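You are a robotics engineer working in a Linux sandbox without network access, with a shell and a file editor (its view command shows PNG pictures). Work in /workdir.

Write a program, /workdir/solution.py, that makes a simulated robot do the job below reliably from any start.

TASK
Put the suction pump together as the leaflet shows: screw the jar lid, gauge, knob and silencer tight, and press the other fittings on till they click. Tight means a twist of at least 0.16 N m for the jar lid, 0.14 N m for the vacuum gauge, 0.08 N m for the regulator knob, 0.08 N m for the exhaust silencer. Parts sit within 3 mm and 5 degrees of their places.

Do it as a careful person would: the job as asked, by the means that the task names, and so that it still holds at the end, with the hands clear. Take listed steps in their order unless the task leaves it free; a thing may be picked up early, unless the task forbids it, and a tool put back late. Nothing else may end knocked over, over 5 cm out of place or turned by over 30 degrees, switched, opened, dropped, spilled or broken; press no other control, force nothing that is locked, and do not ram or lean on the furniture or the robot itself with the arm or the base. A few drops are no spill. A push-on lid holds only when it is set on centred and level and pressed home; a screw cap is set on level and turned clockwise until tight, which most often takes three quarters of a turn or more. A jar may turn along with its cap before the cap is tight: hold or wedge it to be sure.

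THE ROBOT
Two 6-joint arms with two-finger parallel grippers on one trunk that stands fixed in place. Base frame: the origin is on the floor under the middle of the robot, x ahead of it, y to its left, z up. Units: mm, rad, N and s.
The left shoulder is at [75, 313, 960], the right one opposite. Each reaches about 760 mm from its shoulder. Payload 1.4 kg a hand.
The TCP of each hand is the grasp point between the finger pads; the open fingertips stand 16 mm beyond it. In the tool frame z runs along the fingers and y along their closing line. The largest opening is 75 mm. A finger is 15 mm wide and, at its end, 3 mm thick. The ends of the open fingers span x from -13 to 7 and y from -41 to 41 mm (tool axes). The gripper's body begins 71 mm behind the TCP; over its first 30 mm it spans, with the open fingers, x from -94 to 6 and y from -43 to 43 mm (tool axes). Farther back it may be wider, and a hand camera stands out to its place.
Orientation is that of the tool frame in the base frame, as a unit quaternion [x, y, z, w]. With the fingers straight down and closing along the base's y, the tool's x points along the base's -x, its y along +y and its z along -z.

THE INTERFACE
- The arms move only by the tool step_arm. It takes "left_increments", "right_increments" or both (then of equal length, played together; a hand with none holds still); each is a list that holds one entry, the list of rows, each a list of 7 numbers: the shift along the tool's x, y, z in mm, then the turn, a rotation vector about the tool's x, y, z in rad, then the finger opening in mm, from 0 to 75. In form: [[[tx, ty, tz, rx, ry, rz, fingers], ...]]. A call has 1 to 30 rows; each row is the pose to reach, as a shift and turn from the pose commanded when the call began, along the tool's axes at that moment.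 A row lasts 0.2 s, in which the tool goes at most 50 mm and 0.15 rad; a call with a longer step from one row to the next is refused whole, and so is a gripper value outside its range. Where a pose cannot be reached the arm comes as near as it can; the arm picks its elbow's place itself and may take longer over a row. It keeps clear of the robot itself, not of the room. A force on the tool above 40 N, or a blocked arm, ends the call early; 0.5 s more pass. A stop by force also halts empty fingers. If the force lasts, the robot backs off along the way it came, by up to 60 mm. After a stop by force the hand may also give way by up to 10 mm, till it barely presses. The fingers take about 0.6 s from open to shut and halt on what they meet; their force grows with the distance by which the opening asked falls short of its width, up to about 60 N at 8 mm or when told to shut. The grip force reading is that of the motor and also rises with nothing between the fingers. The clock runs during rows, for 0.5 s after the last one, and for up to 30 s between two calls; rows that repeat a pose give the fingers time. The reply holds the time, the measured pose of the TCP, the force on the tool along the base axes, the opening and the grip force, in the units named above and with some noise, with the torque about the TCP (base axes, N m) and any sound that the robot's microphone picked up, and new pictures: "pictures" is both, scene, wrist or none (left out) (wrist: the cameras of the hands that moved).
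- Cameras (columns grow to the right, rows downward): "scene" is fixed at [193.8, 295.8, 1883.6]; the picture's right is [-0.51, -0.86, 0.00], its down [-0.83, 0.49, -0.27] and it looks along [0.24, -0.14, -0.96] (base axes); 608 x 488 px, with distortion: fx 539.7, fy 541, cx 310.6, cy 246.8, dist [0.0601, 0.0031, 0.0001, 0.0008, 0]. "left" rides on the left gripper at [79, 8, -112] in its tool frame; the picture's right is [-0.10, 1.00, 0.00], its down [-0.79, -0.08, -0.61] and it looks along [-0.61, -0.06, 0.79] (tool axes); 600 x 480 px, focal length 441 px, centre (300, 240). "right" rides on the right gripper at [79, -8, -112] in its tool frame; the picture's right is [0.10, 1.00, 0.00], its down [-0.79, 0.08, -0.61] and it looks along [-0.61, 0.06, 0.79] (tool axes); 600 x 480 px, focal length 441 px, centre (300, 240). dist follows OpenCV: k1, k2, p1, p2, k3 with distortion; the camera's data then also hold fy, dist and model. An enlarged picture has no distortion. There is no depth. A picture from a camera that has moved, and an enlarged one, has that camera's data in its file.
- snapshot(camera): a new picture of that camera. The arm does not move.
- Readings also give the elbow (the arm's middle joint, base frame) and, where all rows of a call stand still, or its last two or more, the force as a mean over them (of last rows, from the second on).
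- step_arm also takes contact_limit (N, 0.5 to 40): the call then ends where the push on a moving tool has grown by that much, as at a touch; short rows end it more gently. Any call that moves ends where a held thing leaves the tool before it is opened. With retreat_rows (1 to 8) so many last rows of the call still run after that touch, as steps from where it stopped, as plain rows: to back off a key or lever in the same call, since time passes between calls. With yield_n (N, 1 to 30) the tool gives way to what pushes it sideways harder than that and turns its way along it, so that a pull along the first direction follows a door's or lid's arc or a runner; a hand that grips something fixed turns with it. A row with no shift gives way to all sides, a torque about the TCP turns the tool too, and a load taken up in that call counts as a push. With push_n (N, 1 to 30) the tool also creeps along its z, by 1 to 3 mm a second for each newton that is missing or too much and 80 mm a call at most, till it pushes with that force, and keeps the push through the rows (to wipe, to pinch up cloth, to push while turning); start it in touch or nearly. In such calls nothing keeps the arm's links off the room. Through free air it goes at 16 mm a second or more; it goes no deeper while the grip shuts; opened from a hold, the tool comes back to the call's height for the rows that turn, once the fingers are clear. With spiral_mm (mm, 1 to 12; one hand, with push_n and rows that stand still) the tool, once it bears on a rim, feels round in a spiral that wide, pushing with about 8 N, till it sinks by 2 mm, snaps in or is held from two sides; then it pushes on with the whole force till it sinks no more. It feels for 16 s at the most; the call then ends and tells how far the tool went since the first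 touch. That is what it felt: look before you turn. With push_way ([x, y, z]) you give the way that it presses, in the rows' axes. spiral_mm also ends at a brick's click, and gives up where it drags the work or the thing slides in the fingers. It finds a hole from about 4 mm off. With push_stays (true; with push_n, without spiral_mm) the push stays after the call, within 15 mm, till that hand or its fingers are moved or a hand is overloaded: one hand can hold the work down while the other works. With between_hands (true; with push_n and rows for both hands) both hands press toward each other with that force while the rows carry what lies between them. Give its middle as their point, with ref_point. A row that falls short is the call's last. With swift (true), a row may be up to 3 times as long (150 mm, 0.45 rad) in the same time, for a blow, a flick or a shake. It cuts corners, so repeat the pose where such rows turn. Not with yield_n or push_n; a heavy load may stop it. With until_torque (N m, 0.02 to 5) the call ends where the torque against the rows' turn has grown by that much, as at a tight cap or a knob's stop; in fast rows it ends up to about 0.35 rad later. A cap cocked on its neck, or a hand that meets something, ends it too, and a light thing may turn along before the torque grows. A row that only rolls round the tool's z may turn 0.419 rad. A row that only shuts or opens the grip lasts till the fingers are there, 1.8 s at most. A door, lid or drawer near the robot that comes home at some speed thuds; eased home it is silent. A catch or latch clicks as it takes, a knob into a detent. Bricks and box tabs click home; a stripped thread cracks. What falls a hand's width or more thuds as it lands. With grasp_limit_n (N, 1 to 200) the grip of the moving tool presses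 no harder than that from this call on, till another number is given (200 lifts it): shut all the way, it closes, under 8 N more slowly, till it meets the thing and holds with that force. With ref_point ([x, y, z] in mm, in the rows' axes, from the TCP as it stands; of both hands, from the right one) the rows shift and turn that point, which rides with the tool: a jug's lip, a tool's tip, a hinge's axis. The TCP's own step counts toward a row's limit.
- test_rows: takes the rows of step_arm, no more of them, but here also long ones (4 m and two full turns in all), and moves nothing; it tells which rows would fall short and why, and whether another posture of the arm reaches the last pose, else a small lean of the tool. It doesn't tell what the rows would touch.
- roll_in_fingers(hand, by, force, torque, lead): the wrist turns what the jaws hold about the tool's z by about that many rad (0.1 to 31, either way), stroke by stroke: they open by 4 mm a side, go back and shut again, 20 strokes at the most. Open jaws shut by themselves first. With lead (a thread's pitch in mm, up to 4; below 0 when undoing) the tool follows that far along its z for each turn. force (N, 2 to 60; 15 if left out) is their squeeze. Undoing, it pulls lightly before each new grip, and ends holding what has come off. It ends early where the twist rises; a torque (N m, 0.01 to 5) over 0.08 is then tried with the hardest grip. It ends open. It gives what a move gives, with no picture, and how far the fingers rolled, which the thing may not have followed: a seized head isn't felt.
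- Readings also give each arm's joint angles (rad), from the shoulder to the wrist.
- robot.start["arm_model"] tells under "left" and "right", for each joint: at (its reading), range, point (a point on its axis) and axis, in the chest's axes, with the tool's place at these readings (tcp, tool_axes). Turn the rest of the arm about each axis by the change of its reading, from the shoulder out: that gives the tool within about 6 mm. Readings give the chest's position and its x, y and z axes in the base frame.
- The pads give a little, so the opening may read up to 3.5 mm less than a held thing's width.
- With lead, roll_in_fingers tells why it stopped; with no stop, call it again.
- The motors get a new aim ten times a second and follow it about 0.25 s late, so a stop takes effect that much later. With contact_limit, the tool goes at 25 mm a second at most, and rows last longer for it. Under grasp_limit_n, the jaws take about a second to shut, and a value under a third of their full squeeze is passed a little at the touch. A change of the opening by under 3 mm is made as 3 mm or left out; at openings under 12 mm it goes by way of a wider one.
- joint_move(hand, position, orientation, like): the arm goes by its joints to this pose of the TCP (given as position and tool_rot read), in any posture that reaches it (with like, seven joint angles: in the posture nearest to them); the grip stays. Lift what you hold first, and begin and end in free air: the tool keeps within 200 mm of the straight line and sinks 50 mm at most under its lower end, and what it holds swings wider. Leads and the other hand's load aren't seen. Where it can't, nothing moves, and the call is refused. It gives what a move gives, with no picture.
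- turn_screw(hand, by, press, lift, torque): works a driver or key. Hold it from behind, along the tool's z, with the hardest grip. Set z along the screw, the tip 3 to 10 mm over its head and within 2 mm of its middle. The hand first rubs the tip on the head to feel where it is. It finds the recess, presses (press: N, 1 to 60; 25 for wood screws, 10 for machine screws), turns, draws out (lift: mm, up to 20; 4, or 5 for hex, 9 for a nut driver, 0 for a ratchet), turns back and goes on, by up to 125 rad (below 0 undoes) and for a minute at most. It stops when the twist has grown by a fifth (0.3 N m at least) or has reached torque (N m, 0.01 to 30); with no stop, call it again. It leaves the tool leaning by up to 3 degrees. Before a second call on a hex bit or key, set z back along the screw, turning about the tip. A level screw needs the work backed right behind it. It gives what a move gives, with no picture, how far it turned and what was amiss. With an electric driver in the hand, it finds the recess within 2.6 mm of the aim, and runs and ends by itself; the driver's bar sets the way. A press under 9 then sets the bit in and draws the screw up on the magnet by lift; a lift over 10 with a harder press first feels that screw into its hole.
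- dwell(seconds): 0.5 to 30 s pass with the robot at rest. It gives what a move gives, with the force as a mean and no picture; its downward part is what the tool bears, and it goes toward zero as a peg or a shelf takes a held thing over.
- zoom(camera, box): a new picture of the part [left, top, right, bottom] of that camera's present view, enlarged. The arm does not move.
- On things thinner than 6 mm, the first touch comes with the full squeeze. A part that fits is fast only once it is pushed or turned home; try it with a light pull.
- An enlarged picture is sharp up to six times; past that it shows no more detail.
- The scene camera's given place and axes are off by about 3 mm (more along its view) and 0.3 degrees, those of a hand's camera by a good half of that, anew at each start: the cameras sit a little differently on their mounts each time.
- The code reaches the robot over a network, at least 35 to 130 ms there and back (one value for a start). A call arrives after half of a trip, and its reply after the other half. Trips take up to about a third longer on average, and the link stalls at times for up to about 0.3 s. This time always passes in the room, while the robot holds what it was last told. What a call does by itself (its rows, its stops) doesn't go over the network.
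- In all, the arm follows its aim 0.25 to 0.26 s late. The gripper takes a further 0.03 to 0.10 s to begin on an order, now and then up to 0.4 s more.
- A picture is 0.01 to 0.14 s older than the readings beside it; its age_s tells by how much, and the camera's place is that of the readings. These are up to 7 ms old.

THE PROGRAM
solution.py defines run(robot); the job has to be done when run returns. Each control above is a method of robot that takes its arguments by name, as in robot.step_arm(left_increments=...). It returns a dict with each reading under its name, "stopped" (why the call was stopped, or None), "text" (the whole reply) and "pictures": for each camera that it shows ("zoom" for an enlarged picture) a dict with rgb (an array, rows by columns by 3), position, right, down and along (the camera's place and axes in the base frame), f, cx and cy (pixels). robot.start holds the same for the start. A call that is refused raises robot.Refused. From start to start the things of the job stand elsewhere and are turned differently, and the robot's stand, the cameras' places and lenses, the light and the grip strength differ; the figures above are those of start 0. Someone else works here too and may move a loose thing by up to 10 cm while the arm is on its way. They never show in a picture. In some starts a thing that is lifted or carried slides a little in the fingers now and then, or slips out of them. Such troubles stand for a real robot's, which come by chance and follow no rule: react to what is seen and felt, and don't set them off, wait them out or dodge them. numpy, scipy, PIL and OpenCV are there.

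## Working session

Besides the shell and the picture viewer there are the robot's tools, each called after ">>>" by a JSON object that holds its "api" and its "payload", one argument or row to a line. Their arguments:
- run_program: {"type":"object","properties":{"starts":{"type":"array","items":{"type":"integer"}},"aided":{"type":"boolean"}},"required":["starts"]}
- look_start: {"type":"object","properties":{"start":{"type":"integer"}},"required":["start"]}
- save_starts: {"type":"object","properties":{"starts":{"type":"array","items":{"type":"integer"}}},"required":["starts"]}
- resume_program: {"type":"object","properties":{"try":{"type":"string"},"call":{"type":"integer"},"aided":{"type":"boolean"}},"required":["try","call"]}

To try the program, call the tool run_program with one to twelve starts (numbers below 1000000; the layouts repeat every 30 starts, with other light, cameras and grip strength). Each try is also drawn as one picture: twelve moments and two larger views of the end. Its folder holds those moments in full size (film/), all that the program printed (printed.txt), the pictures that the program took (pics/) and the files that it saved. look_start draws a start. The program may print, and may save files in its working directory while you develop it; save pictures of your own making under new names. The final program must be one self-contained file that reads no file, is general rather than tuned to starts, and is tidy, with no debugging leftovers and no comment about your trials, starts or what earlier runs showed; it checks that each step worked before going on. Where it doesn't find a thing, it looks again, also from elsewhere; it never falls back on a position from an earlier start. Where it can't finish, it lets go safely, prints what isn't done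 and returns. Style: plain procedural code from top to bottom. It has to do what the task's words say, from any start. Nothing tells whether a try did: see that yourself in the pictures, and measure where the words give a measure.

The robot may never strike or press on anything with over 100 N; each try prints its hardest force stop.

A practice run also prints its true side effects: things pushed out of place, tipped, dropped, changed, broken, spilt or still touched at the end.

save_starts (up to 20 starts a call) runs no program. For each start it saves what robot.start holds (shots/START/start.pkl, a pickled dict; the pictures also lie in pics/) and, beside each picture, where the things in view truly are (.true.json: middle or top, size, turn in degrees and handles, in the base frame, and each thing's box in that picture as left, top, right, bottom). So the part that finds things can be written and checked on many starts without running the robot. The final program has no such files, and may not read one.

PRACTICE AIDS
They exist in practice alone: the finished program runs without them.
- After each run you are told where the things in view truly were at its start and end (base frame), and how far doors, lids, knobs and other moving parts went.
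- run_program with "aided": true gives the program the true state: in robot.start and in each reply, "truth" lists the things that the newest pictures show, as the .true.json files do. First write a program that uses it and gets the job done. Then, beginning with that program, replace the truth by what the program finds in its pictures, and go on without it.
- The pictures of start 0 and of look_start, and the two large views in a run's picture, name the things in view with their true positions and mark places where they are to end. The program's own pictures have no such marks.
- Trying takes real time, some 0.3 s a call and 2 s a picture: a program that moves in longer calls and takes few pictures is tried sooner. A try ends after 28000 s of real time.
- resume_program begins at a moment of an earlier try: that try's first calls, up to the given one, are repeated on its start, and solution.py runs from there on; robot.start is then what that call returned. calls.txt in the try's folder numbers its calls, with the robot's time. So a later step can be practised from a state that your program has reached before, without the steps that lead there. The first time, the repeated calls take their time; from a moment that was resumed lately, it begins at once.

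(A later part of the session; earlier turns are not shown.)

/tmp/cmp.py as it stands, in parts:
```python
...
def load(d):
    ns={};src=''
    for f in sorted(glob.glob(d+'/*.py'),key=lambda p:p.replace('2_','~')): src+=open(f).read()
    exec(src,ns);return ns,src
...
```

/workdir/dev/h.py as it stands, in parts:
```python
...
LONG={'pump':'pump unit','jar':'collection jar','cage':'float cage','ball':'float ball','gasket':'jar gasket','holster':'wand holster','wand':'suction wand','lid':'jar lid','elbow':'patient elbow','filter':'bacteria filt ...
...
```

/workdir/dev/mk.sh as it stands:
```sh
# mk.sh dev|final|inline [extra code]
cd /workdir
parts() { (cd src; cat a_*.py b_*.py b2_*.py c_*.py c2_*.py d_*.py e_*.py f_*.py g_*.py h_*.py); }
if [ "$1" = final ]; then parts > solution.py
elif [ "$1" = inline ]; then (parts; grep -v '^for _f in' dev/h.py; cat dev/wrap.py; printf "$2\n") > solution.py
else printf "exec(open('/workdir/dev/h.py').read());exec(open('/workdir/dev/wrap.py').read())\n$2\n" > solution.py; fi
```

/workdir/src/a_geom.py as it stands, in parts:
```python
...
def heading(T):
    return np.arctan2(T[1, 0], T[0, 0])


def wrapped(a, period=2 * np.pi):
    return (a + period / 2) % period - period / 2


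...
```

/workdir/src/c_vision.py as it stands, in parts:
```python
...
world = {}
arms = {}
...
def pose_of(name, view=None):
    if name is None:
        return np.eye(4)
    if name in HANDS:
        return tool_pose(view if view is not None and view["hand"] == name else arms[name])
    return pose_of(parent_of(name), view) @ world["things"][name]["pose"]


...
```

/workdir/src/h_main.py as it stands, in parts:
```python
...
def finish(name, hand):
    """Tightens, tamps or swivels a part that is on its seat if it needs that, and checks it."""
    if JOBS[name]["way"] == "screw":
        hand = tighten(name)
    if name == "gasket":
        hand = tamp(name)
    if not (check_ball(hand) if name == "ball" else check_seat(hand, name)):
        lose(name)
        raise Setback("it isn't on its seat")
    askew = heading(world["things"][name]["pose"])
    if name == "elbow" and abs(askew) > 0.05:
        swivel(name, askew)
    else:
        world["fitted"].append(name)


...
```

```bash
cd /workdir && export OMP_NUM_THREADS=1 OPENBLAS_NUM_THREADS=1 && cat dev/wrap.py | cut -c1-260; cat dev/ey.py; cat dev/lk.py
```

```text
"""dev wrapper: exec after h.py. Proxy logs all calls; checkpoints; diagnostics."""
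import json,copy,traceback
class Proxy:
    def __init__(s,robot): s.r=robot;s.start=robot.start;s.Refused=robot.Refused;s.n=0;s.log={};s.t=robot.start.get('t',0);s.real=0;s.last=robot.start;s.truth={t['name']:t for t in robot.start.get('truth',[])};s.fresh=set()
    def __getattr__(s,name):
        def call(**kw):
            t0=time.time();s.n+=1
            r=getattr(s.r,name)(**kw);s.real+=time.time()-t0;s.t=r.get('t',s.t)
            if 'truth' in r: s.fresh={t['name'] for t in r['truth']}
            for t in r.get('truth',[]): s.truth[t['name']]=t
            s.log[s.n]=(name,kw,dict(r))
            if name=='snapshot':
                p=r['pictures'][kw['camera']];Image.fromarray(p['rgb']).save(f'snap_{s.n}.png',compress_level=1)
                s.log[s.n][2]['pictures']={kw['camera']:{k:v for k,v in p.items() if k!='rgb'}}
            if name!='snapshot':
                s.last=r
                x=[l[:110] for l in r['text'].splitlines() if 'torque grew' not in l and not l.startswith(('left_','right_','head ','chest','t:','stops so far','left joints','right joints'))]
                if x: say('TEXT',*x)
            return r
        return call
def say(*a): print('%4.0f #%d'%(world['robot'].t,world['robot'].n),*a,flush=True)
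def state(): return copy.deepcopy(({k:v for k,v in world.items() if k not in('robot','views')},arms))
def checkpoint():
    R=world['robot'];pickle.dump((state(),R.n,R.truth),open(f'cp_{R.n}.pkl','wb'))
def restore(robot,path):
    (w,a),n,truth=pickle.load(open(path,'rb'));world.update(w);arms.update(a);world.setdefault('wall',pose_of('jar tray')[1,3]+290);world['robot']=robot;robot.n=n;robot.truth={**truth,**robot.truth}
LOOKS={};MOVES=[];NOW=[None]
def off_truth(n):
    tr=world['robot'].truth
    if n is None or LONG[n] not in world['robot'].fresh or n not in world['things']: return ''
    ref=min(LANDMARKS,key=lambda l:length(middle_of(l)-middle_of(n)))
    if LONG[ref] not in tr: return ''
    t=tr[LONG[n]];G=truth_pose(tr[LONG[ref]],ref);G[2,3]=TABLE_Z;T=G@inverse(pose_of(ref))@pose_of(n)
    return 'd%s tilt %.0f/%s'%((apply(T,SHAPES[n]['middle'])-t['centre']).round().astype(int),np.degrees(tilt(T)),t.get('tilt'))
def wrap(name,after=None,before=None):
    f=globals()[name]
    def g(*a,**k):
        x=before(*a,**k) if before else None
        r=f(*a,**k)
        if after: after(r,x,*a,**k)
        return r
    globals()[name]=g
SUP={}
wrap('snap',lambda v,x,h:v.update(n=world['robot'].n,opening=arms[h]['opening']))
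wrap('fit',lambda r,x,*a,**k:SUP.update(r))
def _looked(view,before,hand):
    n=world['robot'].n;m=held_by(hand)
    LOOKS[n]=(slim(view),before,state(),NOW[0],copy.deepcopy(world['robot'].truth))
    say('look',hand[0],'pump %.2f/%d'%SUP['pump'],*(['held %.2f/%d'%SUP[m]] if m else []),off_truth(NOW[0]),'e%d'%(1e3*np.abs(view['error']).max()))
wrap('look',_looked,lambda *a:state())
def _drove(r,x,hand,commands,*_,**o):
    a=arms[hand];MOVES.append(dict(n=world['robot'].n,hand=hand,q0=x[0],c0=x[1],q=a['q'].copy(),c=a['command'].copy(),push=a['push'].copy(),rows=len(commands),by=sys._getframe(2).f_code.co_name))
wrap('drive',_drove,lambda hand,*a,**k:(arms[hand]['q'].copy(),arms[hand]['command'].copy()))
def _miss(hand,goal,point,weights):
    o=pose(None,apply(inverse(goal),point));return difference(goal@o,tool_pose(arms[hand])@o)
wrap('trim',lambda r,x,*a:say('trim',x[0][:3].round(1),'->',_miss(*a)[:3].round(1),'%.1fdeg'%np.degrees(length(_miss(*a)[3:5])),world['robot'].n-x[1]),lambda *a:(_miss(*a),world['robot'].n))
COUNT={}
def _adv(name):
    COUNT.setdefault(name+'t',world['robot'].t);checkpoint()
    assert world['robot'].t-COUNT[name+'t']<900,'abort'
    NOW[0]=name;say('==',name,parent_of(name) if name in world['things'] else 'MISSING')
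wrap('advance',None,_adv)
_assemble=assemble
def assemble(name):
    COUNT.pop(name+'t',None)
    try: _assemble(name)
    except AssertionError:
        print('x: ABORTED')
        empty_hands()
wrap('tow_pump',lambda r,x,*a:say('TEXT towed',a[0],a[1][0],middle_of('pump').round(),world['robot'].truth.get('pump unit',{}).get('centre')),lambda *a:(checkpoint(),NOW.__setitem__(0,'pump')))
wrap('choose_grasp',lambda r,x,n,*a:say('grasp',r[0],r[1][0],round(np.degrees(LEANS[r[1][1]])),r[1][2],r[2]))
wrap('shows_on_seat',lambda r,x,n,v:print('   seat',n,'%.2f'%SUP[n][0],'' if r else 'NO',off_truth(n)))
wrap('plan_strokes',lambda r,x,n:say('strokes',r[0],round(np.degrees(LEANS[r[1][1]])),round(np.degrees(r[2]))))
wrap('take',lambda r,x,h,n,i:say('took',arms[h]['opening'],x),lambda h,n,i:'%.2f/%d '%SUP[n]+off_truth(n))
wrap('lead_in',lambda r,x,h,n,*a:say('lead_in',r,offset_of(n).round(1),'F',arms[h]['force'].round()))
wrap('bear',lambda r,x,h,f,*a:say('bear',int(f),offset_of(NOW[0]).round(1) if held_by(h) else '','%.1fdeg'%np.degrees(tilt(pose_of(NOW[0]))) if held_by(h) else '','F',arms[h]['force'].round()))
wrap('turn',lambda r,x,h,n,T,an,*a,**k:k.get('swift') or say('turn',r,'%.0f/%.0f'%(np.degrees(-heading(tool_pose(arms[h])@inverse(T)))%360,np.degrees(an[-1])),'Mz',world['robot'].last[h+'_moment'][2],'grip',world['robot'].last[h+'_grip_force']))
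BEST=[]
wrap('swivel',None,lambda n,a:say('TEXT swivel %.1f'%np.degrees(a),[world['robot'].truth.get(LONG[m],{}).get('yaw') for m in (n,'lid')]))
wrap('best_of',lambda r,x,n,*a:BEST.append((r,SUP[n][1],middle_of(n)[2])))
wrap('lift',lambda r,x,h,*a:say('lifted %.0f'%(tool_pose(arms[h])[2,3]-x),*a),lambda h,*a:tool_pose(arms[h])[2,3])
wrap('tray_comes_along',lambda r,x,h,n,T:say('TEXT' if r else 'along','ALONG' if r else '',*['%.2f/%d@%.0f'%b for b in BEST[-2:]]))
def _surveyed(r,x):
    tr=world['robot'].truth;pickle.dump(([slim(v) for v in r],state(),tr),open('survey.pkl','wb'))
    say('survey',[n for n in PARTS if n not in world['things']],[(n,np.r_[versus(tr,n)].round().tolist()) for n in PARTS if tr and n in world['things'] and LONG[n] in tr and (length(versus(tr,n)[0])>5 or abs(versus(tr,n)[1])>4 or abs(versus(tr,n)[2])>6)])
wrap('survey',_surveyed)
def _found(r,x,name,views):
    if True:
        R=world['robot'];pickle.dump((name,[slim(v) for v in views],x,R.truth),open(f'find_{R.n}.pkl','wb'))
        t=R.truth.get(LONG[name],{});say('found',r,len(views),off_truth(name),t.get('centre'),t.get('tilt'))
wrap('find_again',_found,lambda *a,**k:state())
def dropping(names):
    """practice only: open the fingers part of the way to the seat"""
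    f=put_on;left=set(names);rng=np.random.default_rng(1)
    def g(hand,name,seat):
        if name not in left: return f(hand,name,seat)
        left.remove(name);a=true_joints(hand);way=np.array([a]+route(hand,joints_at(hand,tool_over(name,seat,JOBS[name]['entry']+22))))
        way=np.vstack([np.linspace(u,v,10) for u,v in zip(way,way[1:])]);way=way[1:2+int(rng.uniform(0.1,0.75)*len(way))]
        drive(hand,commands_along(hand,way,38,0));set_grip(hand,min(arms[hand]['opening']+25,75));lose(name);raise Setback('TEST DROP')
    globals()['put_on']=g
def dump():
    pickle.dump(LOOKS,open('looks.pkl','wb'));pickle.dump((MOVES,world['robot'].log),open('log.pkl','wb'))
_run=run
def dev_run(robot,body=None):
    robot=Proxy(robot);sys.stdout=open('o.txt','w');t0=time.time()
    try: (body or _run)(robot)
    except Exception: print('\n'.join(l for l in traceback.format_exc().splitlines() if l.strip(' ~^') and '<string>' not in l)[-500:])
    say('end; real %.0f in calls %.0f'%(time.time()-t0,robot.real));dump();sys.stdout.flush()
def resume(path,names):
    def body(robot):
        restore(robot,glob.glob('/workdir/runs/%s*/cp_%s.pkl'%tuple(path.split(':')))[0])
        for name in names: assemble(name)
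    return lambda robot:dev_run(robot,body)
run=dev_run
"""elbow yaw error budget per run"""
exec(open('/workdir/dev/h.py').read())
for d in sorted(sum([glob.glob(f'/workdir/runs/{a}*/looks.pkl') for a in sys.argv[1:]],[])):
    L=pickle.load(open(d,'rb'));o={}
    for k,(v,b,(w,a),n,tr) in L.items():
        world.clear();world.update(w);arms.update(a)
        e=lambda n:round(float(np.degrees(wrapped(heading(pose_of(n))-heading(pose_of('pump'))-np.radians(tr[LONG[n]]['yaw']-tr['pump unit']['yaw'])))),1)
        if n=='elbow' and parent_of('elbow') in HANDS: o.update(lid=e('lid'),held=e('elbow'),n=k)
        if 'elbow' in w['fitted']: o.update(final=(tr[LONG['elbow']]['yaw']-tr[LONG['lid']]['yaw']+180)%360-180,tilt=tr[LONG['elbow']]['tilt'])
    print(d.split('/')[3],o)
"""lk.py RUN i j k: draw looks (call numbers); suffix c = crop round the current part"""
exec(open('/workdir/dev/h.py').read())
D=glob.glob(f'/workdir/runs/{sys.argv[1]}*')[0];L=pickle.load(open(D+'/looks.pkl','rb'));ims=[]
ids=sys.argv[2:]
for i in ids:
    v,b,(w,a),n,tr=L[int(i.rstrip('cr'))];world.clear();world.update(w);arms.update(a);v=fat(v,D)
    ims.append(crop(v,n,400,list(w['things']),1.8) if i[-1]=='c' else crop(v,n,400,[],1.8) if i[-1]=='r' else drawn(v,scale=1 if len(ids)<3 else 0.7))
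if os.path.exists('/workdir/v/a.png'): os.remove('/workdir/v/a.png')
show(grid(ims,3))
```

```bash
cd /workdir && grep -n -A70 "#570" runs/048_start92/printed.txt | cut -c1-200 | grep -v "bear\|  *force" | head -60
```

```text
(no output)
```

```bash
cd /workdir && grep -A110 "#570 ==" runs/048_start92/o.txt | cut -c1-140 | grep -v "bear \(7\|14\|20\|25\|0\) "; echo; grep -A70 "#658 look" runs/048_start95/o.txt | cut -c1-140 | grep -v "bear \(7\|14\|20\|0\) "
```

```text
1216 #570 == handle None
1216 #570 grasp right 2 -90 6 hand over twice
1251 #573 look r pump 0.54/107 d[ 0 -1  0] tilt 85/88 e6
1254 #574 trim [-0.5 -0.6 -1.5] -> [-0.5 -0.6 -1.5] 0.4deg 0
1256 #575 took 15.2 0.37/487 d[0 0 0] tilt 84/88
1258 #576 lifted 44 45
1258 #576 == handle right
1264 #578 look r pump 0.51/97 held 0.67/330 d[-1 -2  3] tilt 49/53 e4
1279 #581 look l pump 0.00/0 d[-1 -3  3] tilt 49/53 e0
1284 #585 trim [1.1 0.6 4. ] -> [-0.1 -0.5  0.7] 0.0deg 3
1290 #590 trim [-2.9 -0.6 -0.3] -> [-1.  -0.4  0.4] 0.1deg 3
1293 #593 trim [-2.4  0.4  0.4] -> [-1.2 -0.   0.5] 0.2deg 1
1294 #594 took 18.2 0.62/196 d[3 0 5] tilt 53/53
1298 #596 == handle left
1307 #599 look l pump 0.00/0 held 0.12/314 d[ 7 -4  6] tilt 15/14 e3
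1315 #601 look r pump 0.00/0 d[ 7 -8  6] tilt 15/14 e2
1322 #606 trim [ 0.8 -6.8 -9.2] -> [ 0.  -5.5 -6.6] 1.7deg 4
handle: the fingers closed to 0 mm, which isn't its width
1326 #608 == handle left
1335 #611 look l pump 0.65/119 held 0.13/294 d[11 -3  2] tilt 12/14 e3
1344 #613 look r pump 0.00/0 d[11 -3  2] tilt 12/14 e0
1350 #618 trim [0.6 2.7 1.6] -> [-1.   0.9  0.5] 0.1deg 4
1352 #619 took 18.4 0.37/157 d[ 4 34  9] tilt 12/14
1355 #621 == handle right
1385 #624 look r pump 0.16/64 held 0.14/371 d[-2 28  3] tilt 2/4 e6
1388 #626 look r pump 0.27/61 held 0.13/322 d[-2 30  4] tilt 1/5 e14
1392 #629 trim [ 3.1 -1.6  4.4] -> [-0.5 -0.3  4. ] 0.8deg 3
1394 #630 lead_in True [-0.   0.5  7.6] F [-2.  1. -0.]
1402 #636 bear 30 [ -4.1  -6.9 -14.7] 3.5deg F [ 2.  1. 27.]
1404 #637 bear 33 [ -4.8  -7.1 -16.2] 3.7deg F [ 2.  1. 34.]
1408 #640 look r pump 0.19/53 held 0.27/242 d[-3 33  0] tilt 0/2 e14
1410 #641 trim [ 0.7 -0.6  1.5] -> [ 0.  -0.4  3. ] 0.2deg 1
1412 #642 lead_in True [-1.5  0.   2.4] F [-1. -1. -1.]
1420 #648 bear 30 [ -7.5  -9.  -16.7] 3.3deg F [ 3.  0. 27.]
1422 #649 bear 34 [ -8.   -9.6 -18.3] 3.5deg F [ 1. -0. 31.]
1423 #650 bear 34 [ -7.9  -9.6 -18.5] 3.5deg F [ 0.  0. 32.]
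1427 #653 look r pump 0.24/69 held 0.28/281 d[-2 30 -1] tilt 1/1 e7
1433 #657 trim [ 0.9  1.  -5.8] -> [-0.6  0.1 -0.4] 0.7deg 4
1436 #658 lead_in True [-1.1 -1.9  2.3] F [ 1.  0. -1.]
1443 #664 bear 30 [ -5.5 -11.8 -16.5] 3.1deg F [ 1. -2. 28.]
1445 #665 bear 34 [ -6.  -12.4 -18. ] 3.3deg F [ 2. -0. 32.]
1446 #666 bear 34 [ -6.1 -12.4 -18.5] 3.3deg F [-1. -1. 33.]
1450 #669 look r pump 0.10/43 held 0.29/278 d[ 0 -1  1] tilt 1/1 e14
1456 #673 trim [-1.5 36.2 -0.4] -> [ 0.5 -0.7 -2.1] 2.0deg 4
1458 #674 lead_in True [ 0.6  4.4 14.5] F [-4. -0.  1.]
1466 #680 bear 30 [-4.9 -1.6  0.2] 1.8deg F [ 3.  1. 28.]
1467 #681 bear 32 [-5.  -1.9 -0.9] 2.0deg F [ 1. -0. 29.]
1471 #684 look r pump 0.10/53 held 0.12/321 d[ 1 -2  0] tilt 1/1 e5
1471 #684 trim [-0.5 -0.1  0.3] -> [-0.5 -0.1  0.3] 0.6deg 0
1475 #685 lead_in True [ 0.2  0.2 11.4] F [ 3.  0. -1.]
1483 #691 bear 30 [ -4.  -10.3 -13.4] 3.4deg F [ 3.  1. 26.]
1484 #692 bear 32 [ -4.3 -10.7 -14.3] 3.6deg F [ 1.  0. 30.]
1489 #694 lifted 28 22
handle: it doesn't go in
1491 #695 == handle right
1497 #697 look r pump 0.53/76 held 0.17/223 d[-1  0  1] tilt 109/110 e10
1507 #700 look l pump 0.00/0 d[-1  0  1] tilt 109/110 e0
1509 #701 trim [ 1.2  0.  -0.9] -> [ 1.2  0.  -0.9] 0.3deg 0
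1510 #702 took 15.0 0.49/436 d[ 0 -2  4] tilt 109/110
1514 #704 == handle left
1524 #707 look l pump 0.61/74 held 0.13/509 d[-1  1 -1] tilt 83/83 e3
1532 #709 look r pump 0.00/0 d[-1  1 -1] tilt 83/83 e0
1538 #713 trim [ 2.7 -1.6 -0.4] -> [ 0.4 -0.5 -0.1] 0.6deg 3
1539 #714 took 17.2 0.69/153 d[-1  2  2] tilt 83/83
1542 #716 == handle right
1554 #719 look r pump 0.00/0 held 0.10/261 d[ 1 -4  0] tilt 2/2 e8
1557 #721 look r pump 0.16/32 held 0.13/227 d[ 1 -4  0] tilt 1/0 e4
1561 #723 trim [0.9 0.3 3. ] -> [-0.5 -0.2  1.5] 1.1deg 2
1562 #724 lead_in True [ 1.6 -0.5 12.5] F [-5. -0.  1.]
1569 #729 TEXT heard: snap
1575 #732 == handle pump
1575 #733 look r pump 0.40/29 d[-1  0 -1] tilt 0/0 e6
   seat handle 0.70  d[-1  0 -1] tilt 0/0
The pump is assembled.
1581 #734 end; real 2146 in calls 1637
```

```bash
cd /workdir && grep -A75 "#658 ==" runs/048_start95/o.txt | cut -c1-140 | grep -v "bear \(7\|14\|20\|0\) "; grep -h -A4 "heard.*snap" runs/04[378]*/o.txt | grep -c .; for r in runs/04[378]*; do awk '/== pipe/{p=1} /== wand/{p=0} p&&/heard/{h=$0; getline; sub(/.*heard: /,"",h); printf "%s@%s ", h, $4} END{print ""}' $r/o.txt; done | tr '\n' '|'
```

```text
1342 #658 == pipe left
1350 #661 look l pump 0.00/0 held 0.15/286 d[ 3 -1 -3] tilt 1/2 e3
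1353 #663 look l pump 0.00/0 held 0.20/266 d[ 4  1 -1] tilt 2/3 e3
1356 #665 trim [-1.5 -1.6 -1. ] -> [-0.3 -0.1  0.9] 1.7deg 2
1358 #666 lead_in True [ 1.3 -1.   8.9] F [-1.  2.  0.]
1364 #671 bear 25 [ -5.2   0.7 -11.4] 2.8deg F [ 2.  0. 22.]
1366 #672 bear 27 [ -5.3   1.4 -13.7] 3.1deg F [ 2. -0. 24.]
1370 #675 look l pump 0.00/0 held 0.16/278 d[ 2  1 -2] tilt 1/2 e6
1374 #678 trim [-2.9 -1.6 -1.6] -> [-0.3 -0.7  0.4] 0.9deg 3
1376 #679 lead_in True [1.1 1.1 7.2] F [0. 1. 3.]
1382 #684 bear 25 [ -4.4   2.3 -11.8] 3.3deg F [ 1.  0. 20.]
1384 #685 bear 27 [ -5.    2.8 -14.8] 3.7deg F [ 2. -1. 24.]
1388 #688 look l pump 0.00/0 held 0.17/275 d[ 2  1 -2] tilt 1/3 e3
1392 #691 trim [-1.2 -2.1 -1.2] -> [-0.  -0.4  1.6] 1.2deg 3
1394 #692 lead_in True [1.1 0.2 7.7] F [-1. -0.  2.]
1401 #697 bear 25 [ -5.6   1.7 -12.4] 3.4deg F [ 3.  0. 21.]
1402 #698 bear 27 [ -6.1   2.1 -15.1] 3.8deg F [ 2. -0. 23.]
1406 #701 look l pump 0.00/0 held 0.14/345 d[ 1  0 -3] tilt 1/3 e6
1406 #701 trim [-0.7 -0.4  0.2] -> [-0.7 -0.4  0.2] 0.8deg 0
1410 #702 lead_in True [1.5 0.7 7.6] F [-2.  0.  3.]
1416 #707 bear 25 [ -5.2   2.1 -12.9] 3.5deg F [ 1.  0. 20.]
1417 #708 bear 27 [ -5.8   2.4 -15.8] 3.9deg F [ 3. -1. 24.]
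1422 #711 look l pump 0.00/0 held 0.17/329 d[ 3  0 -1] tilt 1/3 e4
1426 #714 trim [-5.1 -0.6 -2.4] -> [-0.1 -0.7 -0.9] 0.4deg 3
1428 #715 lead_in True [0.5 0.1 8.9] F [1. 0. 3.]
1434 #720 bear 25 [ -5.4   1.5 -11.5] 3.0deg F [ 3.  0. 21.]
1435 #721 TEXT heard: snap
1435 #721 bear 27 [ -5.2   1.3 -14.8] 3.4deg F [ 4. -1. 24.]
1441 #724 == pipe pump
1441 #725 look l pump 0.00/0 d[ 2 -1 -1] tilt 0/1 e8
   seat pipe 0.57  d[ 2 -1 -1] tilt 0/1
1441 #725 == wand None
1441 #725 grasp right 0 20 0 None
1450 #728 look r pump 0.00/0 d[2 3 1] tilt 0/0 e5
1454 #730 trim [3.2 1.  0.6] -> [ 0.7  0.6 -0.6] 0.2deg 1
1456 #731 took 14.1 0.52/160 d[-1  2  1] tilt 0/0
1458 #732 lifted 47 45
1458 #732 == wand right
1464 #734 look r pump 0.60/152 held 0.37/179 d[ 1 -2  1] tilt 0/0 e3
1467 #736 look r pump 0.58/159 held 0.36/177 d[ 1 -2  2] tilt 1/1 e3
1469 #737 trim [1.8 0.7 1.6] -> [0.5 0.3 2.1] 0.4deg 1
1475 #739 lead_in True [ 0.5 -1.   2.8] F [1. 1. 0.]
1476 #740 trim [-0.5  1.  -0.8] -> [-0.3  0.2 -1.7] 0.1deg 1
1479 #742 == wand holster
   seat wand 0.54  d[0 1 0] tilt 0/1
1501 #751 == handle None
1501 #751 grasp right 1 -11 14 hand over thrice
1513 #754 look r pump 0.00/0 d[-2  1 -1] tilt 3/3 e2
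1517 #756 trim [-0.4  2.2 -1.7] -> [ 0.4  0.2 -0.4] 0.8deg 1
1518 #757 took 17.4 0.40/399 d[-1 -5 -1] tilt 3/3
1521 #758 lifted 45 45
1521 #758 == handle right
1527 #760 look r pump 0.54/173 held 0.15/281 d[-2 -3  2] tilt 56/56 e11
1534 #762 look l pump 0.00/0 d[-1 -3  2] tilt 56/56 e2
1540 #766 trim [-0.7  0.9 -2.6] -> [ 0.2 -0.6 -0.1] 0.9deg 3
1541 #767 took 14.6 0.28/193 d[  2 -15  -7] tilt 56/56
713
snap@30 |snap@20 |snap@25 |snap@20 |snap@25 |snap@25 |snap@30 |snap@25 |snap@25 |snap@25 |snap@25 |snap@30 |snap@20 |snap@25 |snap@25 |snap@30 |snap@25 |snap@25 |snap@20 |snap@25 |snap@30 |snap@25 |snap@25 |snap@25 |snap@25 |snap@27 |snap@20 |snap@25 |snap@25 |snap@30 |
```

```bash
cd /workdir && export OMP_NUM_THREADS=1 OPENBLAS_NUM_THREADS=1 && cat > /tmp/ey2.py <<'EOF'
exec(open('/workdir/dev/h.py').read())
for d in sorted(sum([glob.glob(f'/workdir/runs/{a}*/looks.pkl') for a in sys.argv[1:]],[])):
    L=pickle.load(open(d,'rb'));seq=[];m=None
    for k,(v,b,(w,a),n,tr) in L.items():
        world.clear();world.update(w);arms.update(a)
        if 'elbow' in w['fitted']:
            t=(tr[LONG['elbow']]['yaw']-tr[LONG['lid']]['yaw']+180)%360-180
            e=lambda n:round(float(np.degrees(wrapped(heading(pose_of(n))-heading(pose_of('pump'))-np.radians(tr[LONG[n]]['yaw']-tr['pump unit']['yaw'])))),1)
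            if m is None: m=(round(float(np.degrees(heading(w['things']['elbow']['pose']))),1),e('lid'),e('elbow'))
            if not seq or seq[-1][1]!=t: seq.append((n,t))
    print(d.split('/')[3],m,seq)
EOF
python /tmp/ey2.py 047 048
```

```text
047_start70 (1.0, -0.4, -1.4) [('filter', 2.0)]
047_start71 (0.2, -0.5, 0.6) [('filter', -1.0)]
047_start72 (-0.1, -1.4, -0.4) [('filter', -1.0)]
047_start73 (-2.1, 0.3, -0.7) [('filter', -1.0), ('holster', -2.0)]
047_start74 (0.6, -0.6, 0.0) [('filter', 0.0), ('holster', -1.0)]
047_start75 (0.6, 1.8, 0.4) [('filter', 2.0)]
047_start76 (0.3, 0.9, -0.8) [('filter', 2.0)]
047_start77 (-1.6, 0.9, -1.7) [('filter', 1.0)]
047_start78 (0.1, -1.7, -0.6) [('filter', -1.0)]
047_start79 (-0.6, -0.8, -0.4) [('filter', -1.0), ('handle', -2.0)]
048_start90 (-1.1, 1.3, -0.8) [('filter', 1.0)]
048_start91 (0.3, -1.8, -1.5) [('filter', 0.0), ('holster', 1.0)]
048_start92 (0.4, 0.4, -0.2) [('filter', 1.0)]
048_start93 (1.3, 0.8, -0.9) [('filter', 3.0)]
048_start94 (0.1, 1.6, -0.3) [('filter', 2.0)]
048_start95 (0.5, 1.1, -0.4) [('filter', 2.0), ('pipe', 1.0)]
048_start96 (2.7, 1.4, 0.1) [('filter', 4.0)]
048_start97 (1.4, 0.5, -0.1) [('filter', 2.0), ('holster', 3.0)]
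048_start98 (-0.6, -0.8, -0.4) [('filter', -1.0)]
048_start99 (-0.6, -1.2, 0.2) [('filter', -2.0)]
```

```bash
cd /workdir && sed -i 's/abs(askew) > 0.05:/abs(askew) > 0.035:/' src/h_main.py && grep -n "askew" src/h_main.py && bash dev/mk.sh inline
```

```text
58:    askew = heading(world["things"][name]["pose"])
59:    if name == "elbow" and abs(askew) > 0.035:
60:        swivel(name, askew)
```

>>> {"api": "run_program", "payload": {
  "starts": [100,101,102,103,104,105,106,107,108,109],
  "aided": true
}}

```text
start 100: the program ran to its end; ended at 1287 s after 613 calls; force stops 0; side effects: none; picture: runs/049_start100/film.png
truly, at the start (base frame, mm): pump unit middle [507.0, 21.0, 799.0], turned -164.0 degrees; collection jar middle [521.0, 344.0, 794.0], turned -158.0 degrees; float cage middle [637.0, 393.0, 764.0], turned -87.0 degrees; float ball middle [435.0, 231.0, 753.0], turned -91.0 degrees; jar gasket middle [437.0, 316.0, 756.0], turned -91.0 degrees; wand holster middle [700.0, 325.0, 783.0], turned 39.0 degrees; suction wand middle [553.0, -335.0, 813.0], turned -90.0 degrees; jar lid middle [433.0, 396.0, 764.0], turned -91.0 degrees; patient elbow middle [339.0, 258.0, 757.0], turned -91.0 degrees; bacteria filter middle [411.0, -368.0, 767.0], turned 149.0 degrees; link pipe middle [378.0, -251.0, 752.0], turned 48.0 degrees; vacuum gauge middle [490.0, -305.0, 759.0], turned -96.0 degrees; regulator knob middle [510.0, -230.0, 758.0], turned 105.0 degrees; exhaust silencer middle [391.0, -159.0, 756.0], turned 62.0 degrees; carrying handle middle [553.0, -205.0, 777.0], turned -90.0 degrees; fittings tray middle [453.0, -250.0, 762.0], turned -90.0 degrees
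truly, at the end (base frame, mm): pump unit middle [487.0, 27.0, 799.0], turned -163.0 degrees; collection jar middle [570.0, 53.0, 810.0], turned -163.0 degrees; float cage middle [570.0, 52.0, 848.0], turned -158.0 degrees; wand holster middle [610.0, 8.0, 802.0], turned 68.0 degrees; suction wand middle [609.0, 9.0, 833.0], turned -43.0 degrees; jar lid middle [570.0, 53.0, 870.0], turned 30.0 degrees; patient elbow middle [584.0, 30.0, 889.0], turned 29.0 degrees; bacteria filter middle [492.0, 28.0, 867.0], turned -117.0 degrees; link pipe middle [531.0, 41.0, 900.0], turned -163.0 degrees; regulator knob middle [436.0, 64.0, 857.0], turned 152.0 degrees; exhaust silencer middle [390.0, -28.0, 863.0], turned 158.0 degrees; carrying handle middle [461.0, -44.0, 877.0], turned -163.0 degrees; jar tray middle [441.0, 316.0, 752.0], turned -91.0 degrees; fittings tray middle [452.0, -249.0, 762.0], turned -90.0 degrees

start 101: the program ran to its end; ended at 1246 s after 573 calls; force stops 0; side effects: none; picture: runs/049_start101/film.png
truly, at the start (base frame, mm): pump unit middle [346.0, 140.0, 799.0], turned -90.0 degrees; collection jar middle [485.0, 534.0, 794.0], turned -91.0 degrees; float cage middle [584.0, 394.0, 764.0], turned 103.0 degrees; float ball middle [388.0, 370.0, 753.0], turned -91.0 degrees; jar gasket middle [389.0, 455.0, 756.0], turned -91.0 degrees; wand holster middle [584.0, 568.0, 783.0], turned -152.0 degrees; suction wand middle [549.0, -235.0, 813.0], turned -89.0 degrees; jar lid middle [385.0, 535.0, 764.0], turned -91.0 degrees; patient elbow middle [292.0, 396.0, 757.0], turned -91.0 degrees; bacteria filter middle [421.0, -60.0, 767.0], turned 45.0 degrees; link pipe middle [380.0, -163.0, 752.0],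 turned -71.0 degrees; vacuum gauge middle [457.0, -202.0, 759.0], turned 120.0 degrees; regulator knob middle [311.0, -100.0, 758.0], turned 74.0 degrees; exhaust silencer middle [526.0, -161.0, 757.0], turned -153.0 degrees; carrying handle middle [523.0, -62.0, 752.0], turned -4.0 degrees; jar tray middle [394.0, 455.0, 752.0], turned -91.0 degrees
truly, at the end (base frame, mm): pump unit middle [346.0, 140.0, 799.0], turned -90.0 degrees; collection jar middle [346.0, 227.0, 810.0], turned -90.0 degrees; wand holster middle [401.0, 251.0, 802.0], turned 88.0 degrees; suction wand middle [401.0, 251.0, 833.0], turned 56.0 degrees; jar lid middle [346.0, 227.0, 870.0], turned 42.0 degrees; bacteria filter middle [346.0, 145.0, 867.0], turned 30.0 degrees; link pipe middle [346.0, 186.0, 900.0], turned -90.0 degrees; vacuum gauge middle [303.0, 38.0, 858.0], turned 151.0 degrees; regulator knob middle [296.0, 102.0, 857.0], turned 89.0 degrees; carrying handle middle [406.0, 94.0, 877.0], turned 90.0 degrees; jar tray middle [393.0, 454.0, 752.0], turned -91.0 degrees

start 102: the program ran to its end; ended at 1361 s after 640 calls; force stops 0; side effects: none; picture: runs/049_start102/film.png
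truly, at the start (base frame, mm): pump unit middle [529.0, 104.0, 799.0], turned 84.0 degrees; collection jar middle [524.0, 505.0, 794.0], turned -88.0 degrees; float cage middle [641.0, 304.0, 764.0], turned 43.0 degrees; float ball middle [434.0, 337.0, 753.0], turned -88.0 degrees; jar gasket middle [432.0, 422.0, 756.0], turned -88.0 degrees; wand holster middle [548.0, 419.0, 786.0], turned -51.0 degrees; suction wand middle [553.0, -285.0, 813.0], turned -90.0 degrees; jar lid middle [424.0, 502.0, 764.0], turned -88.0 degrees; patient elbow middle [337.0, 360.0, 757.0], turned -88.0 degrees; bacteria filter middle [505.0, -131.0, 767.0], turned -87.0 degrees; link pipe middle [582.0, -256.0, 766.0], turned 179.0 degrees; vacuum gauge middle [484.0, -212.0, 759.0], turned -57.0 degrees; regulator knob middle [414.0, -263.0, 758.0], turned 171.0 degrees; exhaust silencer middle [574.0, -299.0, 757.0], turned 148.0 degrees; carrying handle middle [318.0, -312.0, 775.0], turned 11.0 degrees; jar tray middle [437.0, 422.0, 752.0], turned -88.0 degrees
truly, at the end (base frame, mm): pump unit middle [528.0, 104.0, 799.0], turned 85.0 degrees; collection jar middle [520.0, 17.0, 810.0], turned -95.0 degrees; wand holster middle [464.0, -3.0, 802.0], turned -56.0 degrees; suction wand middle [464.0, -2.0, 833.0], turned -51.0 degrees; jar lid middle [520.0, 17.0, 870.0], turned 21.0 degrees; patient elbow middle [529.0, -7.0, 889.0], turned 21.0 degrees; bacteria filter middle [527.0, 99.0, 867.0], turned -1.0 degrees; link pipe middle [523.0, 58.0, 900.0], turned 85.0 degrees; vacuum gauge middle [579.0, 202.0, 858.0], turned -17.0 degrees; regulator knob middle [581.0, 138.0, 857.0], turned -148.0 degrees; exhaust silencer middle [514.0, 214.0, 863.0], turned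 -122.0 degrees; carrying handle middle [472.0, 155.0, 877.0], turned -95.0 degrees; jar tray middle [435.0, 422.0, 752.0], turned -89.0 degrees

start 103: the program ran to its end; ended at 1262 s after 574 calls; force stops 0; side effects: none; picture: runs/049_start103/film.png
truly, at the start (base frame, mm): pump unit middle [415.0, 39.0, 799.0], turned 152.0 degrees; collection jar middle [451.0, 351.0, 794.0], turned -160.0 degrees; float cage middle [464.0, 436.0, 768.0], turned -77.0 degrees; float ball middle [355.0, 256.0, 753.0], turned -93.0 degrees; jar gasket middle [359.0, 341.0, 756.0], turned -93.0 degrees; wand holster middle [557.0, 339.0, 783.0], turned 34.0 degrees; jar lid middle [358.0, 422.0, 764.0], turned -93.0 degrees; patient elbow middle [260.0, 286.0, 757.0], turned -93.0 degrees; bacteria filter middle [394.0, -186.0, 767.0], turned 164.0 degrees; link pipe middle [340.0, -313.0, 752.0], turned 97.0 degrees; vacuum gauge middle [253.0, -362.0, 759.0], turned -147.0 degrees; regulator knob middle [414.0, -340.0, 758.0], turned 130.0 degrees; exhaust silencer middle [293.0, -220.0, 757.0], turned 135.0 degrees; carrying handle middle [500.0, -192.0, 775.0], turned -124.0 degrees; fittings tray middle [359.0, -267.0, 762.0], turned -87.0 degrees; jar tray middle [364.0, 341.0, 752.0], turned -93.0 degrees
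truly, at the end (base frame, mm): pump unit middle [415.0, 39.0, 799.0], turned 153.0 degrees; collection jar middle [493.0, -1.0, 810.0], turned 153.0 degrees; wand holster middle [489.0, -61.0, 802.0], turned 53.0 degrees; suction wand middle [489.0, -60.0, 833.0], turned -54.0 degrees; jar lid middle [493.0, -1.0, 870.0], turned 33.0 degrees; patient elbow middle [507.0, -23.0, 889.0], turned 35.0 degrees; bacteria filter middle [419.0, 37.0, 867.0], turned -163.0 degrees; link pipe middle [456.0, 18.0, 900.0], turned 153.0 degrees; vacuum gauge middle [343.0, 123.0, 858.0], turned -38.0 degrees; regulator knob middle [404.0, 101.0, 857.0], turned 178.0 degrees; exhaust silencer middle [308.0, 67.0, 863.0], turned -147.0 degrees; carrying handle middle [347.0, 6.0, 877.0], turned 153.0 degrees; jar tray middle [364.0, 341.0, 752.0], turned -93.0 degrees; fittings tray middle [359.0, -268.0, 762.0], turned -87.0 degrees

start 104: the program ran to its end; ended at 1285 s after 615 calls; force stops 0; side effects: none; picture: runs/049_start104/film.png
truly, at the start (base frame, mm): pump unit middle [443.0, 102.0, 799.0], turned -101.0 degrees; collection jar middle [504.0, 487.0, 794.0], turned -87.0 degrees; float cage middle [547.0, 316.0, 768.0], turned -16.0 degrees; float ball middle [417.0, 318.0, 753.0], turned -87.0 degrees; jar gasket middle [413.0, 403.0, 756.0], turned -87.0 degrees; wand holster middle [549.0, 430.0, 786.0], turned -90.0 degrees; suction wand middle [542.0, -305.0, 813.0], turned -87.0 degrees; jar lid middle [404.0, 483.0, 764.0], turned -87.0 degrees; patient elbow middle [319.0, 338.0, 757.0], turned -87.0 degrees; bacteria filter middle [407.0, -211.0, 767.0], turned 152.0 degrees; link pipe middle [300.0, -191.0, 766.0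], turned 167.0 degrees; vacuum gauge middle [334.0, -306.0, 759.0], turned 104.0 degrees; regulator knob middle [538.0, -264.0, 758.0], turned 82.0 degrees; exhaust silencer middle [405.0, -295.0, 757.0], turned -90.0 degrees; carrying handle middle [556.0, -209.0, 775.0], turned 21.0 degrees; fittings tray middle [438.0, -225.0, 762.0], turned -87.0 degrees
truly, at the end (base frame, mm): pump unit middle [443.0, 102.0, 799.0], turned -101.0 degrees; collection jar middle [460.0, 188.0, 810.0], turned -101.0 degrees; float cage middle [460.0, 188.0, 848.0], turned -27.0 degrees; wand holster middle [518.0, 202.0, 802.0], turned -130.0 degrees; suction wand middle [518.0, 201.0, 833.0], turned -53.0 degrees; jar lid middle [460.0, 188.0, 870.0], turned 48.0 degrees; patient elbow middle [479.0, 171.0, 889.0], turned 47.0 degrees; bacteria filter middle [444.0, 107.0, 867.0], turned -113.0 degrees; link pipe middle [452.0, 147.0, 900.0], turned -101.0 degrees; vacuum gauge middle [382.0, 10.0, 858.0], turned 153.0 degrees; regulator knob middle [386.0, 74.0, 857.0], turned -5.0 degrees; exhaust silencer middle [446.0, -9.0, 863.0], turned -1.0 degrees; carrying handle middle [493.0, 46.0, 877.0], turned 79.0 degrees; jar tray middle [417.0, 403.0, 752.0], turned -87.0 degrees

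start 105: the program ran to its end; ended at 1230 s after 574 calls; force stops 0; side effects: none; picture: runs/049_start105/film.png
truly, at the start (base frame, mm): pump unit middle [427.0, 141.0, 799.0], turned 159.0 degrees; collection jar middle [420.0, 502.0, 794.0], turned -90.0 degrees; float cage middle [555.0, 475.0, 764.0], turned -31.0 degrees; float ball middle [326.0, 336.0, 753.0], turned -90.0 degrees; jar gasket middle [325.0, 421.0, 756.0], turned -90.0 degrees; wand holster middle [427.0, 392.0, 786.0], turned -150.0 degrees; suction wand middle [479.0, -215.0, 813.0], turned -80.0 degrees; jar lid middle [320.0, 501.0, 764.0], turned -90.0 degrees; bacteria filter middle [357.0, -63.0, 768.0], turned -80.0 degrees; link pipe middle [222.0, -116.0, 766.0], turned -10.0 degrees; vacuum gauge middle [349.0, -157.0, 759.0], turned -103.0 degrees; regulator knob middle [498.0, -126.0, 758.0], turned -131.0 degrees; exhaust silencer middle [312.0, -229.0, 756.0], turned 92.0 degrees; carrying handle middle [446.0, -122.0, 752.0], turned -123.0 degrees; jar tray middle [330.0, 421.0, 752.0], turned -90.0 degrees; fittings tray middle [366.0, -148.0, 762.0], turned -80.0 degrees
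truly, at the end (base frame, mm): pump unit middle [426.0, 140.0, 799.0], turned 159.0 degrees; collection jar middle [509.0, 108.0, 810.0], turned -112.0 degrees; float cage middle [509.0, 109.0, 848.0], turned -66.0 degrees; wand holster middle [511.0, 49.0, 802.0], turned -7.0 degrees; suction wand middle [512.0, 50.0, 833.0], turned -41.0 degrees; jar lid middle [509.0, 108.0, 870.0], turned 22.0 degrees; patient elbow middle [519.0, 84.0, 889.0], turned 23.0 degrees; bacteria filter middle [431.0, 139.0, 867.0], turned -57.0 degrees; link pipe middle [469.0, 124.0, 900.0], turned 159.0 degrees; vacuum gauge middle [346.0, 216.0, 858.0], turned -64.0 degrees; regulator knob middle [409.0, 201.0, 857.0], turned -107.0 degrees; exhaust silencer middle [317.0, 157.0, 863.0], turned -121.0 degrees; carrying handle middle [363.0, 101.0, 877.0], turned 159.0 degrees; jar tray middle [329.0, 421.0, 752.0], turned -90.0 degrees

start 106: the program ran to its end; ended at 1457 s after 679 calls; force stops 0; side effects: none; picture: runs/049_start106/film.png
truly, at the start (base frame, mm): pump unit middle [435.0, 71.0, 799.0], turned 18.0 degrees; collection jar middle [535.0, 432.0, 794.0], turned 123.0 degrees; float cage middle [642.0, 317.0, 764.0], turned -3.0 degrees; float ball middle [422.0, 286.0, 753.0], turned -94.0 degrees; jar gasket middle [428.0, 371.0, 756.0], turned -94.0 degrees; wand holster middle [628.0, 501.0, 783.0], turned 179.0 degrees; suction wand middle [529.0, -296.0, 813.0], turned -95.0 degrees; jar lid middle [428.0, 451.0, 764.0], turned -94.0 degrees; patient elbow middle [328.0, 317.0, 757.0], turned -94.0 degrees; bacteria filter middle [463.0, -147.0, 767.0], turned 153.0 degrees; link pipe middle [421.0, -298.0, 752.0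], turned -177.0 degrees; vacuum gauge middle [316.0, -304.0, 759.0], turned -11.0 degrees; regulator knob middle [401.0, -161.0, 758.0], turned 153.0 degrees; exhaust silencer middle [490.0, -215.0, 756.0], turned 163.0 degrees; carrying handle middle [539.0, -167.0, 777.0], turned -95.0 degrees; jar tray middle [433.0, 371.0, 752.0], turned -94.0 degrees
truly, at the end (base frame, mm): pump unit middle [435.0, 71.0, 799.0], turned 18.0 degrees; collection jar middle [351.0, 44.0, 810.0], turned 18.0 degrees; wand holster middle [312.0, 88.0, 802.0], turned 108.0 degrees; suction wand middle [312.0, 89.0, 833.0], turned -26.0 degrees; jar lid middle [351.0, 44.0, 870.0], turned 18.0 degrees; patient elbow middle [359.0, 18.0, 889.0], turned 17.0 degrees; bacteria filter middle [430.0, 70.0, 867.0], turned -171.0 degrees; link pipe middle [391.0, 57.0, 900.0], turned 18.0 degrees; vacuum gauge middle [545.0, 62.0, 858.0], turned 66.0 degrees; regulator knob middle [487.0, 35.0, 857.0], turned 175.0 degrees; exhaust silencer middle [531.0, 127.0, 863.0], turned 76.0 degrees; carrying handle middle [460.0, 142.0, 877.0], turned -162.0 degrees; jar tray middle [432.0, 370.0, 752.0], turned -94.0 degrees; fittings tray middle [436.0, -204.0, 762.0], turned -95.0 degrees

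start 107: the program ran to its end; ended at 1333 s after 630 calls; force stops 0; side effects: none; picture: runs/049_start107/film.png
truly, at the start (base frame, mm): pump unit middle [437.0, 19.0, 799.0], turned 171.0 degrees; collection jar middle [486.0, 395.0, 794.0], turned -91.0 degrees; float cage middle [614.0, 238.0, 764.0], turned -22.0 degrees; float ball middle [390.0, 231.0, 753.0], turned -91.0 degrees; jar gasket middle [390.0, 316.0, 756.0], turned -91.0 degrees; wand holster middle [530.0, 323.0, 786.0], turned 28.0 degrees; suction wand middle [519.0, -397.0, 813.0], turned -92.0 degrees; jar lid middle [386.0, 396.0, 764.0], turned -91.0 degrees; patient elbow middle [293.0, 257.0, 757.0], turned -91.0 degrees; bacteria filter middle [429.0, -224.0, 768.0], turned -92.0 degrees; link pipe middle [309.0, -241.0, 752.0], turned -98.0 degrees; vacuum gauge middle [370.0, -257.0, 759.0], turned 177.0 degrees; regulator knob middle [364.0, -360.0, 758.0], turned -166.0 degrees; exhaust silencer middle [317.0, -351.0, 756.0], turned 92.0 degrees; carrying handle middle [464.0, -357.0, 752.0], turned 179.0 degrees; fittings tray middle [421.0, -309.0, 762.0], turned -92.0 degrees
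truly, at the end (base frame, mm): pump unit middle [437.0, 19.0, 799.0], turned 171.0 degrees; collection jar middle [524.0, 5.0, 810.0], turned -99.0 degrees; float cage middle [524.0, 5.0, 848.0], turned -125.0 degrees; wand holster middle [539.0, -52.0, 802.0], turned 48.0 degrees; suction wand middle [539.0, -52.0, 833.0], turned -26.0 degrees; jar lid middle [524.0, 5.0, 870.0], turned 35.0 degrees; patient elbow middle [540.0, -17.0, 889.0], turned 38.0 degrees; bacteria filter middle [442.0, 18.0, 867.0], turned -72.0 degrees; link pipe middle [482.0, 11.0, 900.0], turned 171.0 degrees; vacuum gauge middle [343.0, 76.0, 858.0], turned -133.0 degrees; regulator knob middle [407.0, 74.0, 857.0], turned -90.0 degrees; exhaust silencer middle [326.0, 12.0, 863.0], turned -125.0 degrees; carrying handle middle [383.0, -33.0, 877.0], turned -9.0 degrees; jar tray middle [395.0, 316.0, 752.0], turned -91.0 degrees; fittings tray middle [427.0, -306.0, 762.0], turned -91.0 degrees

start 108: the program ran to its end; ended at 1253 s after 592 calls; force stops 0; side effects: none; picture: runs/049_start108/film.png
truly, at the start (base frame, mm): pump unit middle [431.0, 28.0, 799.0], turned 21.0 degrees; collection jar middle [534.0, 407.0, 794.0], turned 179.0 degrees; float cage middle [518.0, 279.0, 768.0], turned 8.0 degrees; float ball middle [448.0, 265.0, 753.0], turned -90.0 degrees; jar gasket middle [448.0, 350.0, 756.0], turned -90.0 degrees; wand holster middle [620.0, 431.0, 783.0], turned -88.0 degrees; suction wand middle [536.0, -331.0, 813.0], turned -89.0 degrees; jar lid middle [443.0, 430.0, 764.0], turned -90.0 degrees; patient elbow middle [352.0, 290.0, 757.0], turned -90.0 degrees; link pipe middle [331.0, -370.0, 766.0], turned -61.0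 degrees; vacuum gauge middle [411.0, -277.0, 759.0], turned -166.0 degrees; regulator knob middle [422.0, -362.0, 758.0], turned -124.0 degrees; exhaust silencer middle [560.0, -291.0, 756.0], turned 172.0 degrees; carrying handle middle [533.0, -201.0, 777.0], turned -89.0 degrees; jar tray middle [453.0, 350.0, 752.0], turned -90.0 degrees; fittings tray middle [434.0, -248.0, 762.0], turned -89.0 degrees
truly, at the end (base frame, mm): pump unit middle [431.0, 28.0, 799.0], turned 21.0 degrees; collection jar middle [350.0, -4.0, 810.0], turned 111.0 degrees; float cage middle [350.0, -5.0, 848.0], turned -30.0 degrees; wand holster middle [307.0, 37.0, 802.0], turned -157.0 degrees; suction wand middle [307.0, 37.0, 833.0], turned -39.0 degrees; jar lid middle [350.0, -4.0, 870.0], turned 37.0 degrees; patient elbow middle [365.0, -25.0, 889.0], turned 37.0 degrees; bacteria filter middle [426.0, 26.0, 867.0], turned -51.0 degrees; link pipe middle [388.0, 11.0, 900.0], turned 21.0 degrees; exhaust silencer middle [523.0, 89.0, 863.0], turned -65.0 degrees; carrying handle middle [451.0, 100.0, 877.0], turned -159.0 degrees; jar tray middle [452.0, 349.0, 752.0], turned -90.0 degrees; fittings tray middle [434.0, -248.0, 762.0], turned -89.0 degrees

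start 109: the program ran to its end; ended at 1243 s after 588 calls; force stops 0; side effects: none; picture: runs/049_start109/film.png
truly, at the start (base frame, mm): pump unit middle [445.0, 160.0, 799.0], turned -83.0 degrees; collection jar middle [486.0, 523.0, 794.0], turned 106.0 degrees; float cage middle [602.0, 365.0, 764.0], turned 37.0 degrees; float ball middle [384.0, 365.0, 753.0], turned -90.0 degrees; jar gasket middle [383.0, 450.0, 756.0], turned -90.0 degrees; wand holster middle [589.0, 489.0, 783.0], turned 105.0 degrees; suction wand middle [480.0, -253.0, 813.0], turned -97.0 degrees; jar lid middle [378.0, 530.0, 764.0], turned -90.0 degrees; bacteria filter middle [445.0, -66.0, 767.0], turned -6.0 degrees; link pipe middle [302.0, -132.0, 752.0], turned 123.0 degrees; vacuum gauge middle [283.0, -231.0, 759.0], turned 162.0 degrees; regulator knob middle [382.0, -267.0, 758.0], turned -157.0 degrees; exhaust silencer middle [490.0, -215.0, 756.0], turned 43.0 degrees; carrying handle middle [496.0, -124.0, 777.0], turned -97.0 degrees; jar tray middle [388.0, 450.0, 752.0], turned -90.0 degrees; fittings tray middle [391.0, -156.0, 762.0], turned -97.0 degrees
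truly, at the end (base frame, mm): pump unit middle [444.0, 160.0, 799.0], turned -83.0 degrees; collection jar middle [434.0, 247.0, 810.0], turned 97.0 degrees; wand holster middle [485.0, 278.0, 802.0], turned 6.0 degrees; suction wand middle [485.0, 279.0, 833.0], turned -75.0 degrees; jar lid middle [434.0, 247.0, 870.0], turned 52.0 degrees; patient elbow middle [455.0, 231.0, 889.0], turned 51.0 degrees; bacteria filter middle [444.0, 165.0, 867.0], turned 14.0 degrees; link pipe middle [439.0, 206.0, 900.0], turned -83.0 degrees; vacuum gauge middle [414.0, 54.0, 858.0], turned 136.0 degrees; regulator knob middle [399.0, 116.0, 857.0], turned -105.0 degrees; exhaust silencer middle [481.0, 55.0, 863.0], turned -144.0 degrees; carrying handle middle [509.0, 122.0, 877.0], turned -83.0 degrees; jar tray middle [388.0, 450.0, 752.0], turned -90.0 degrees
```

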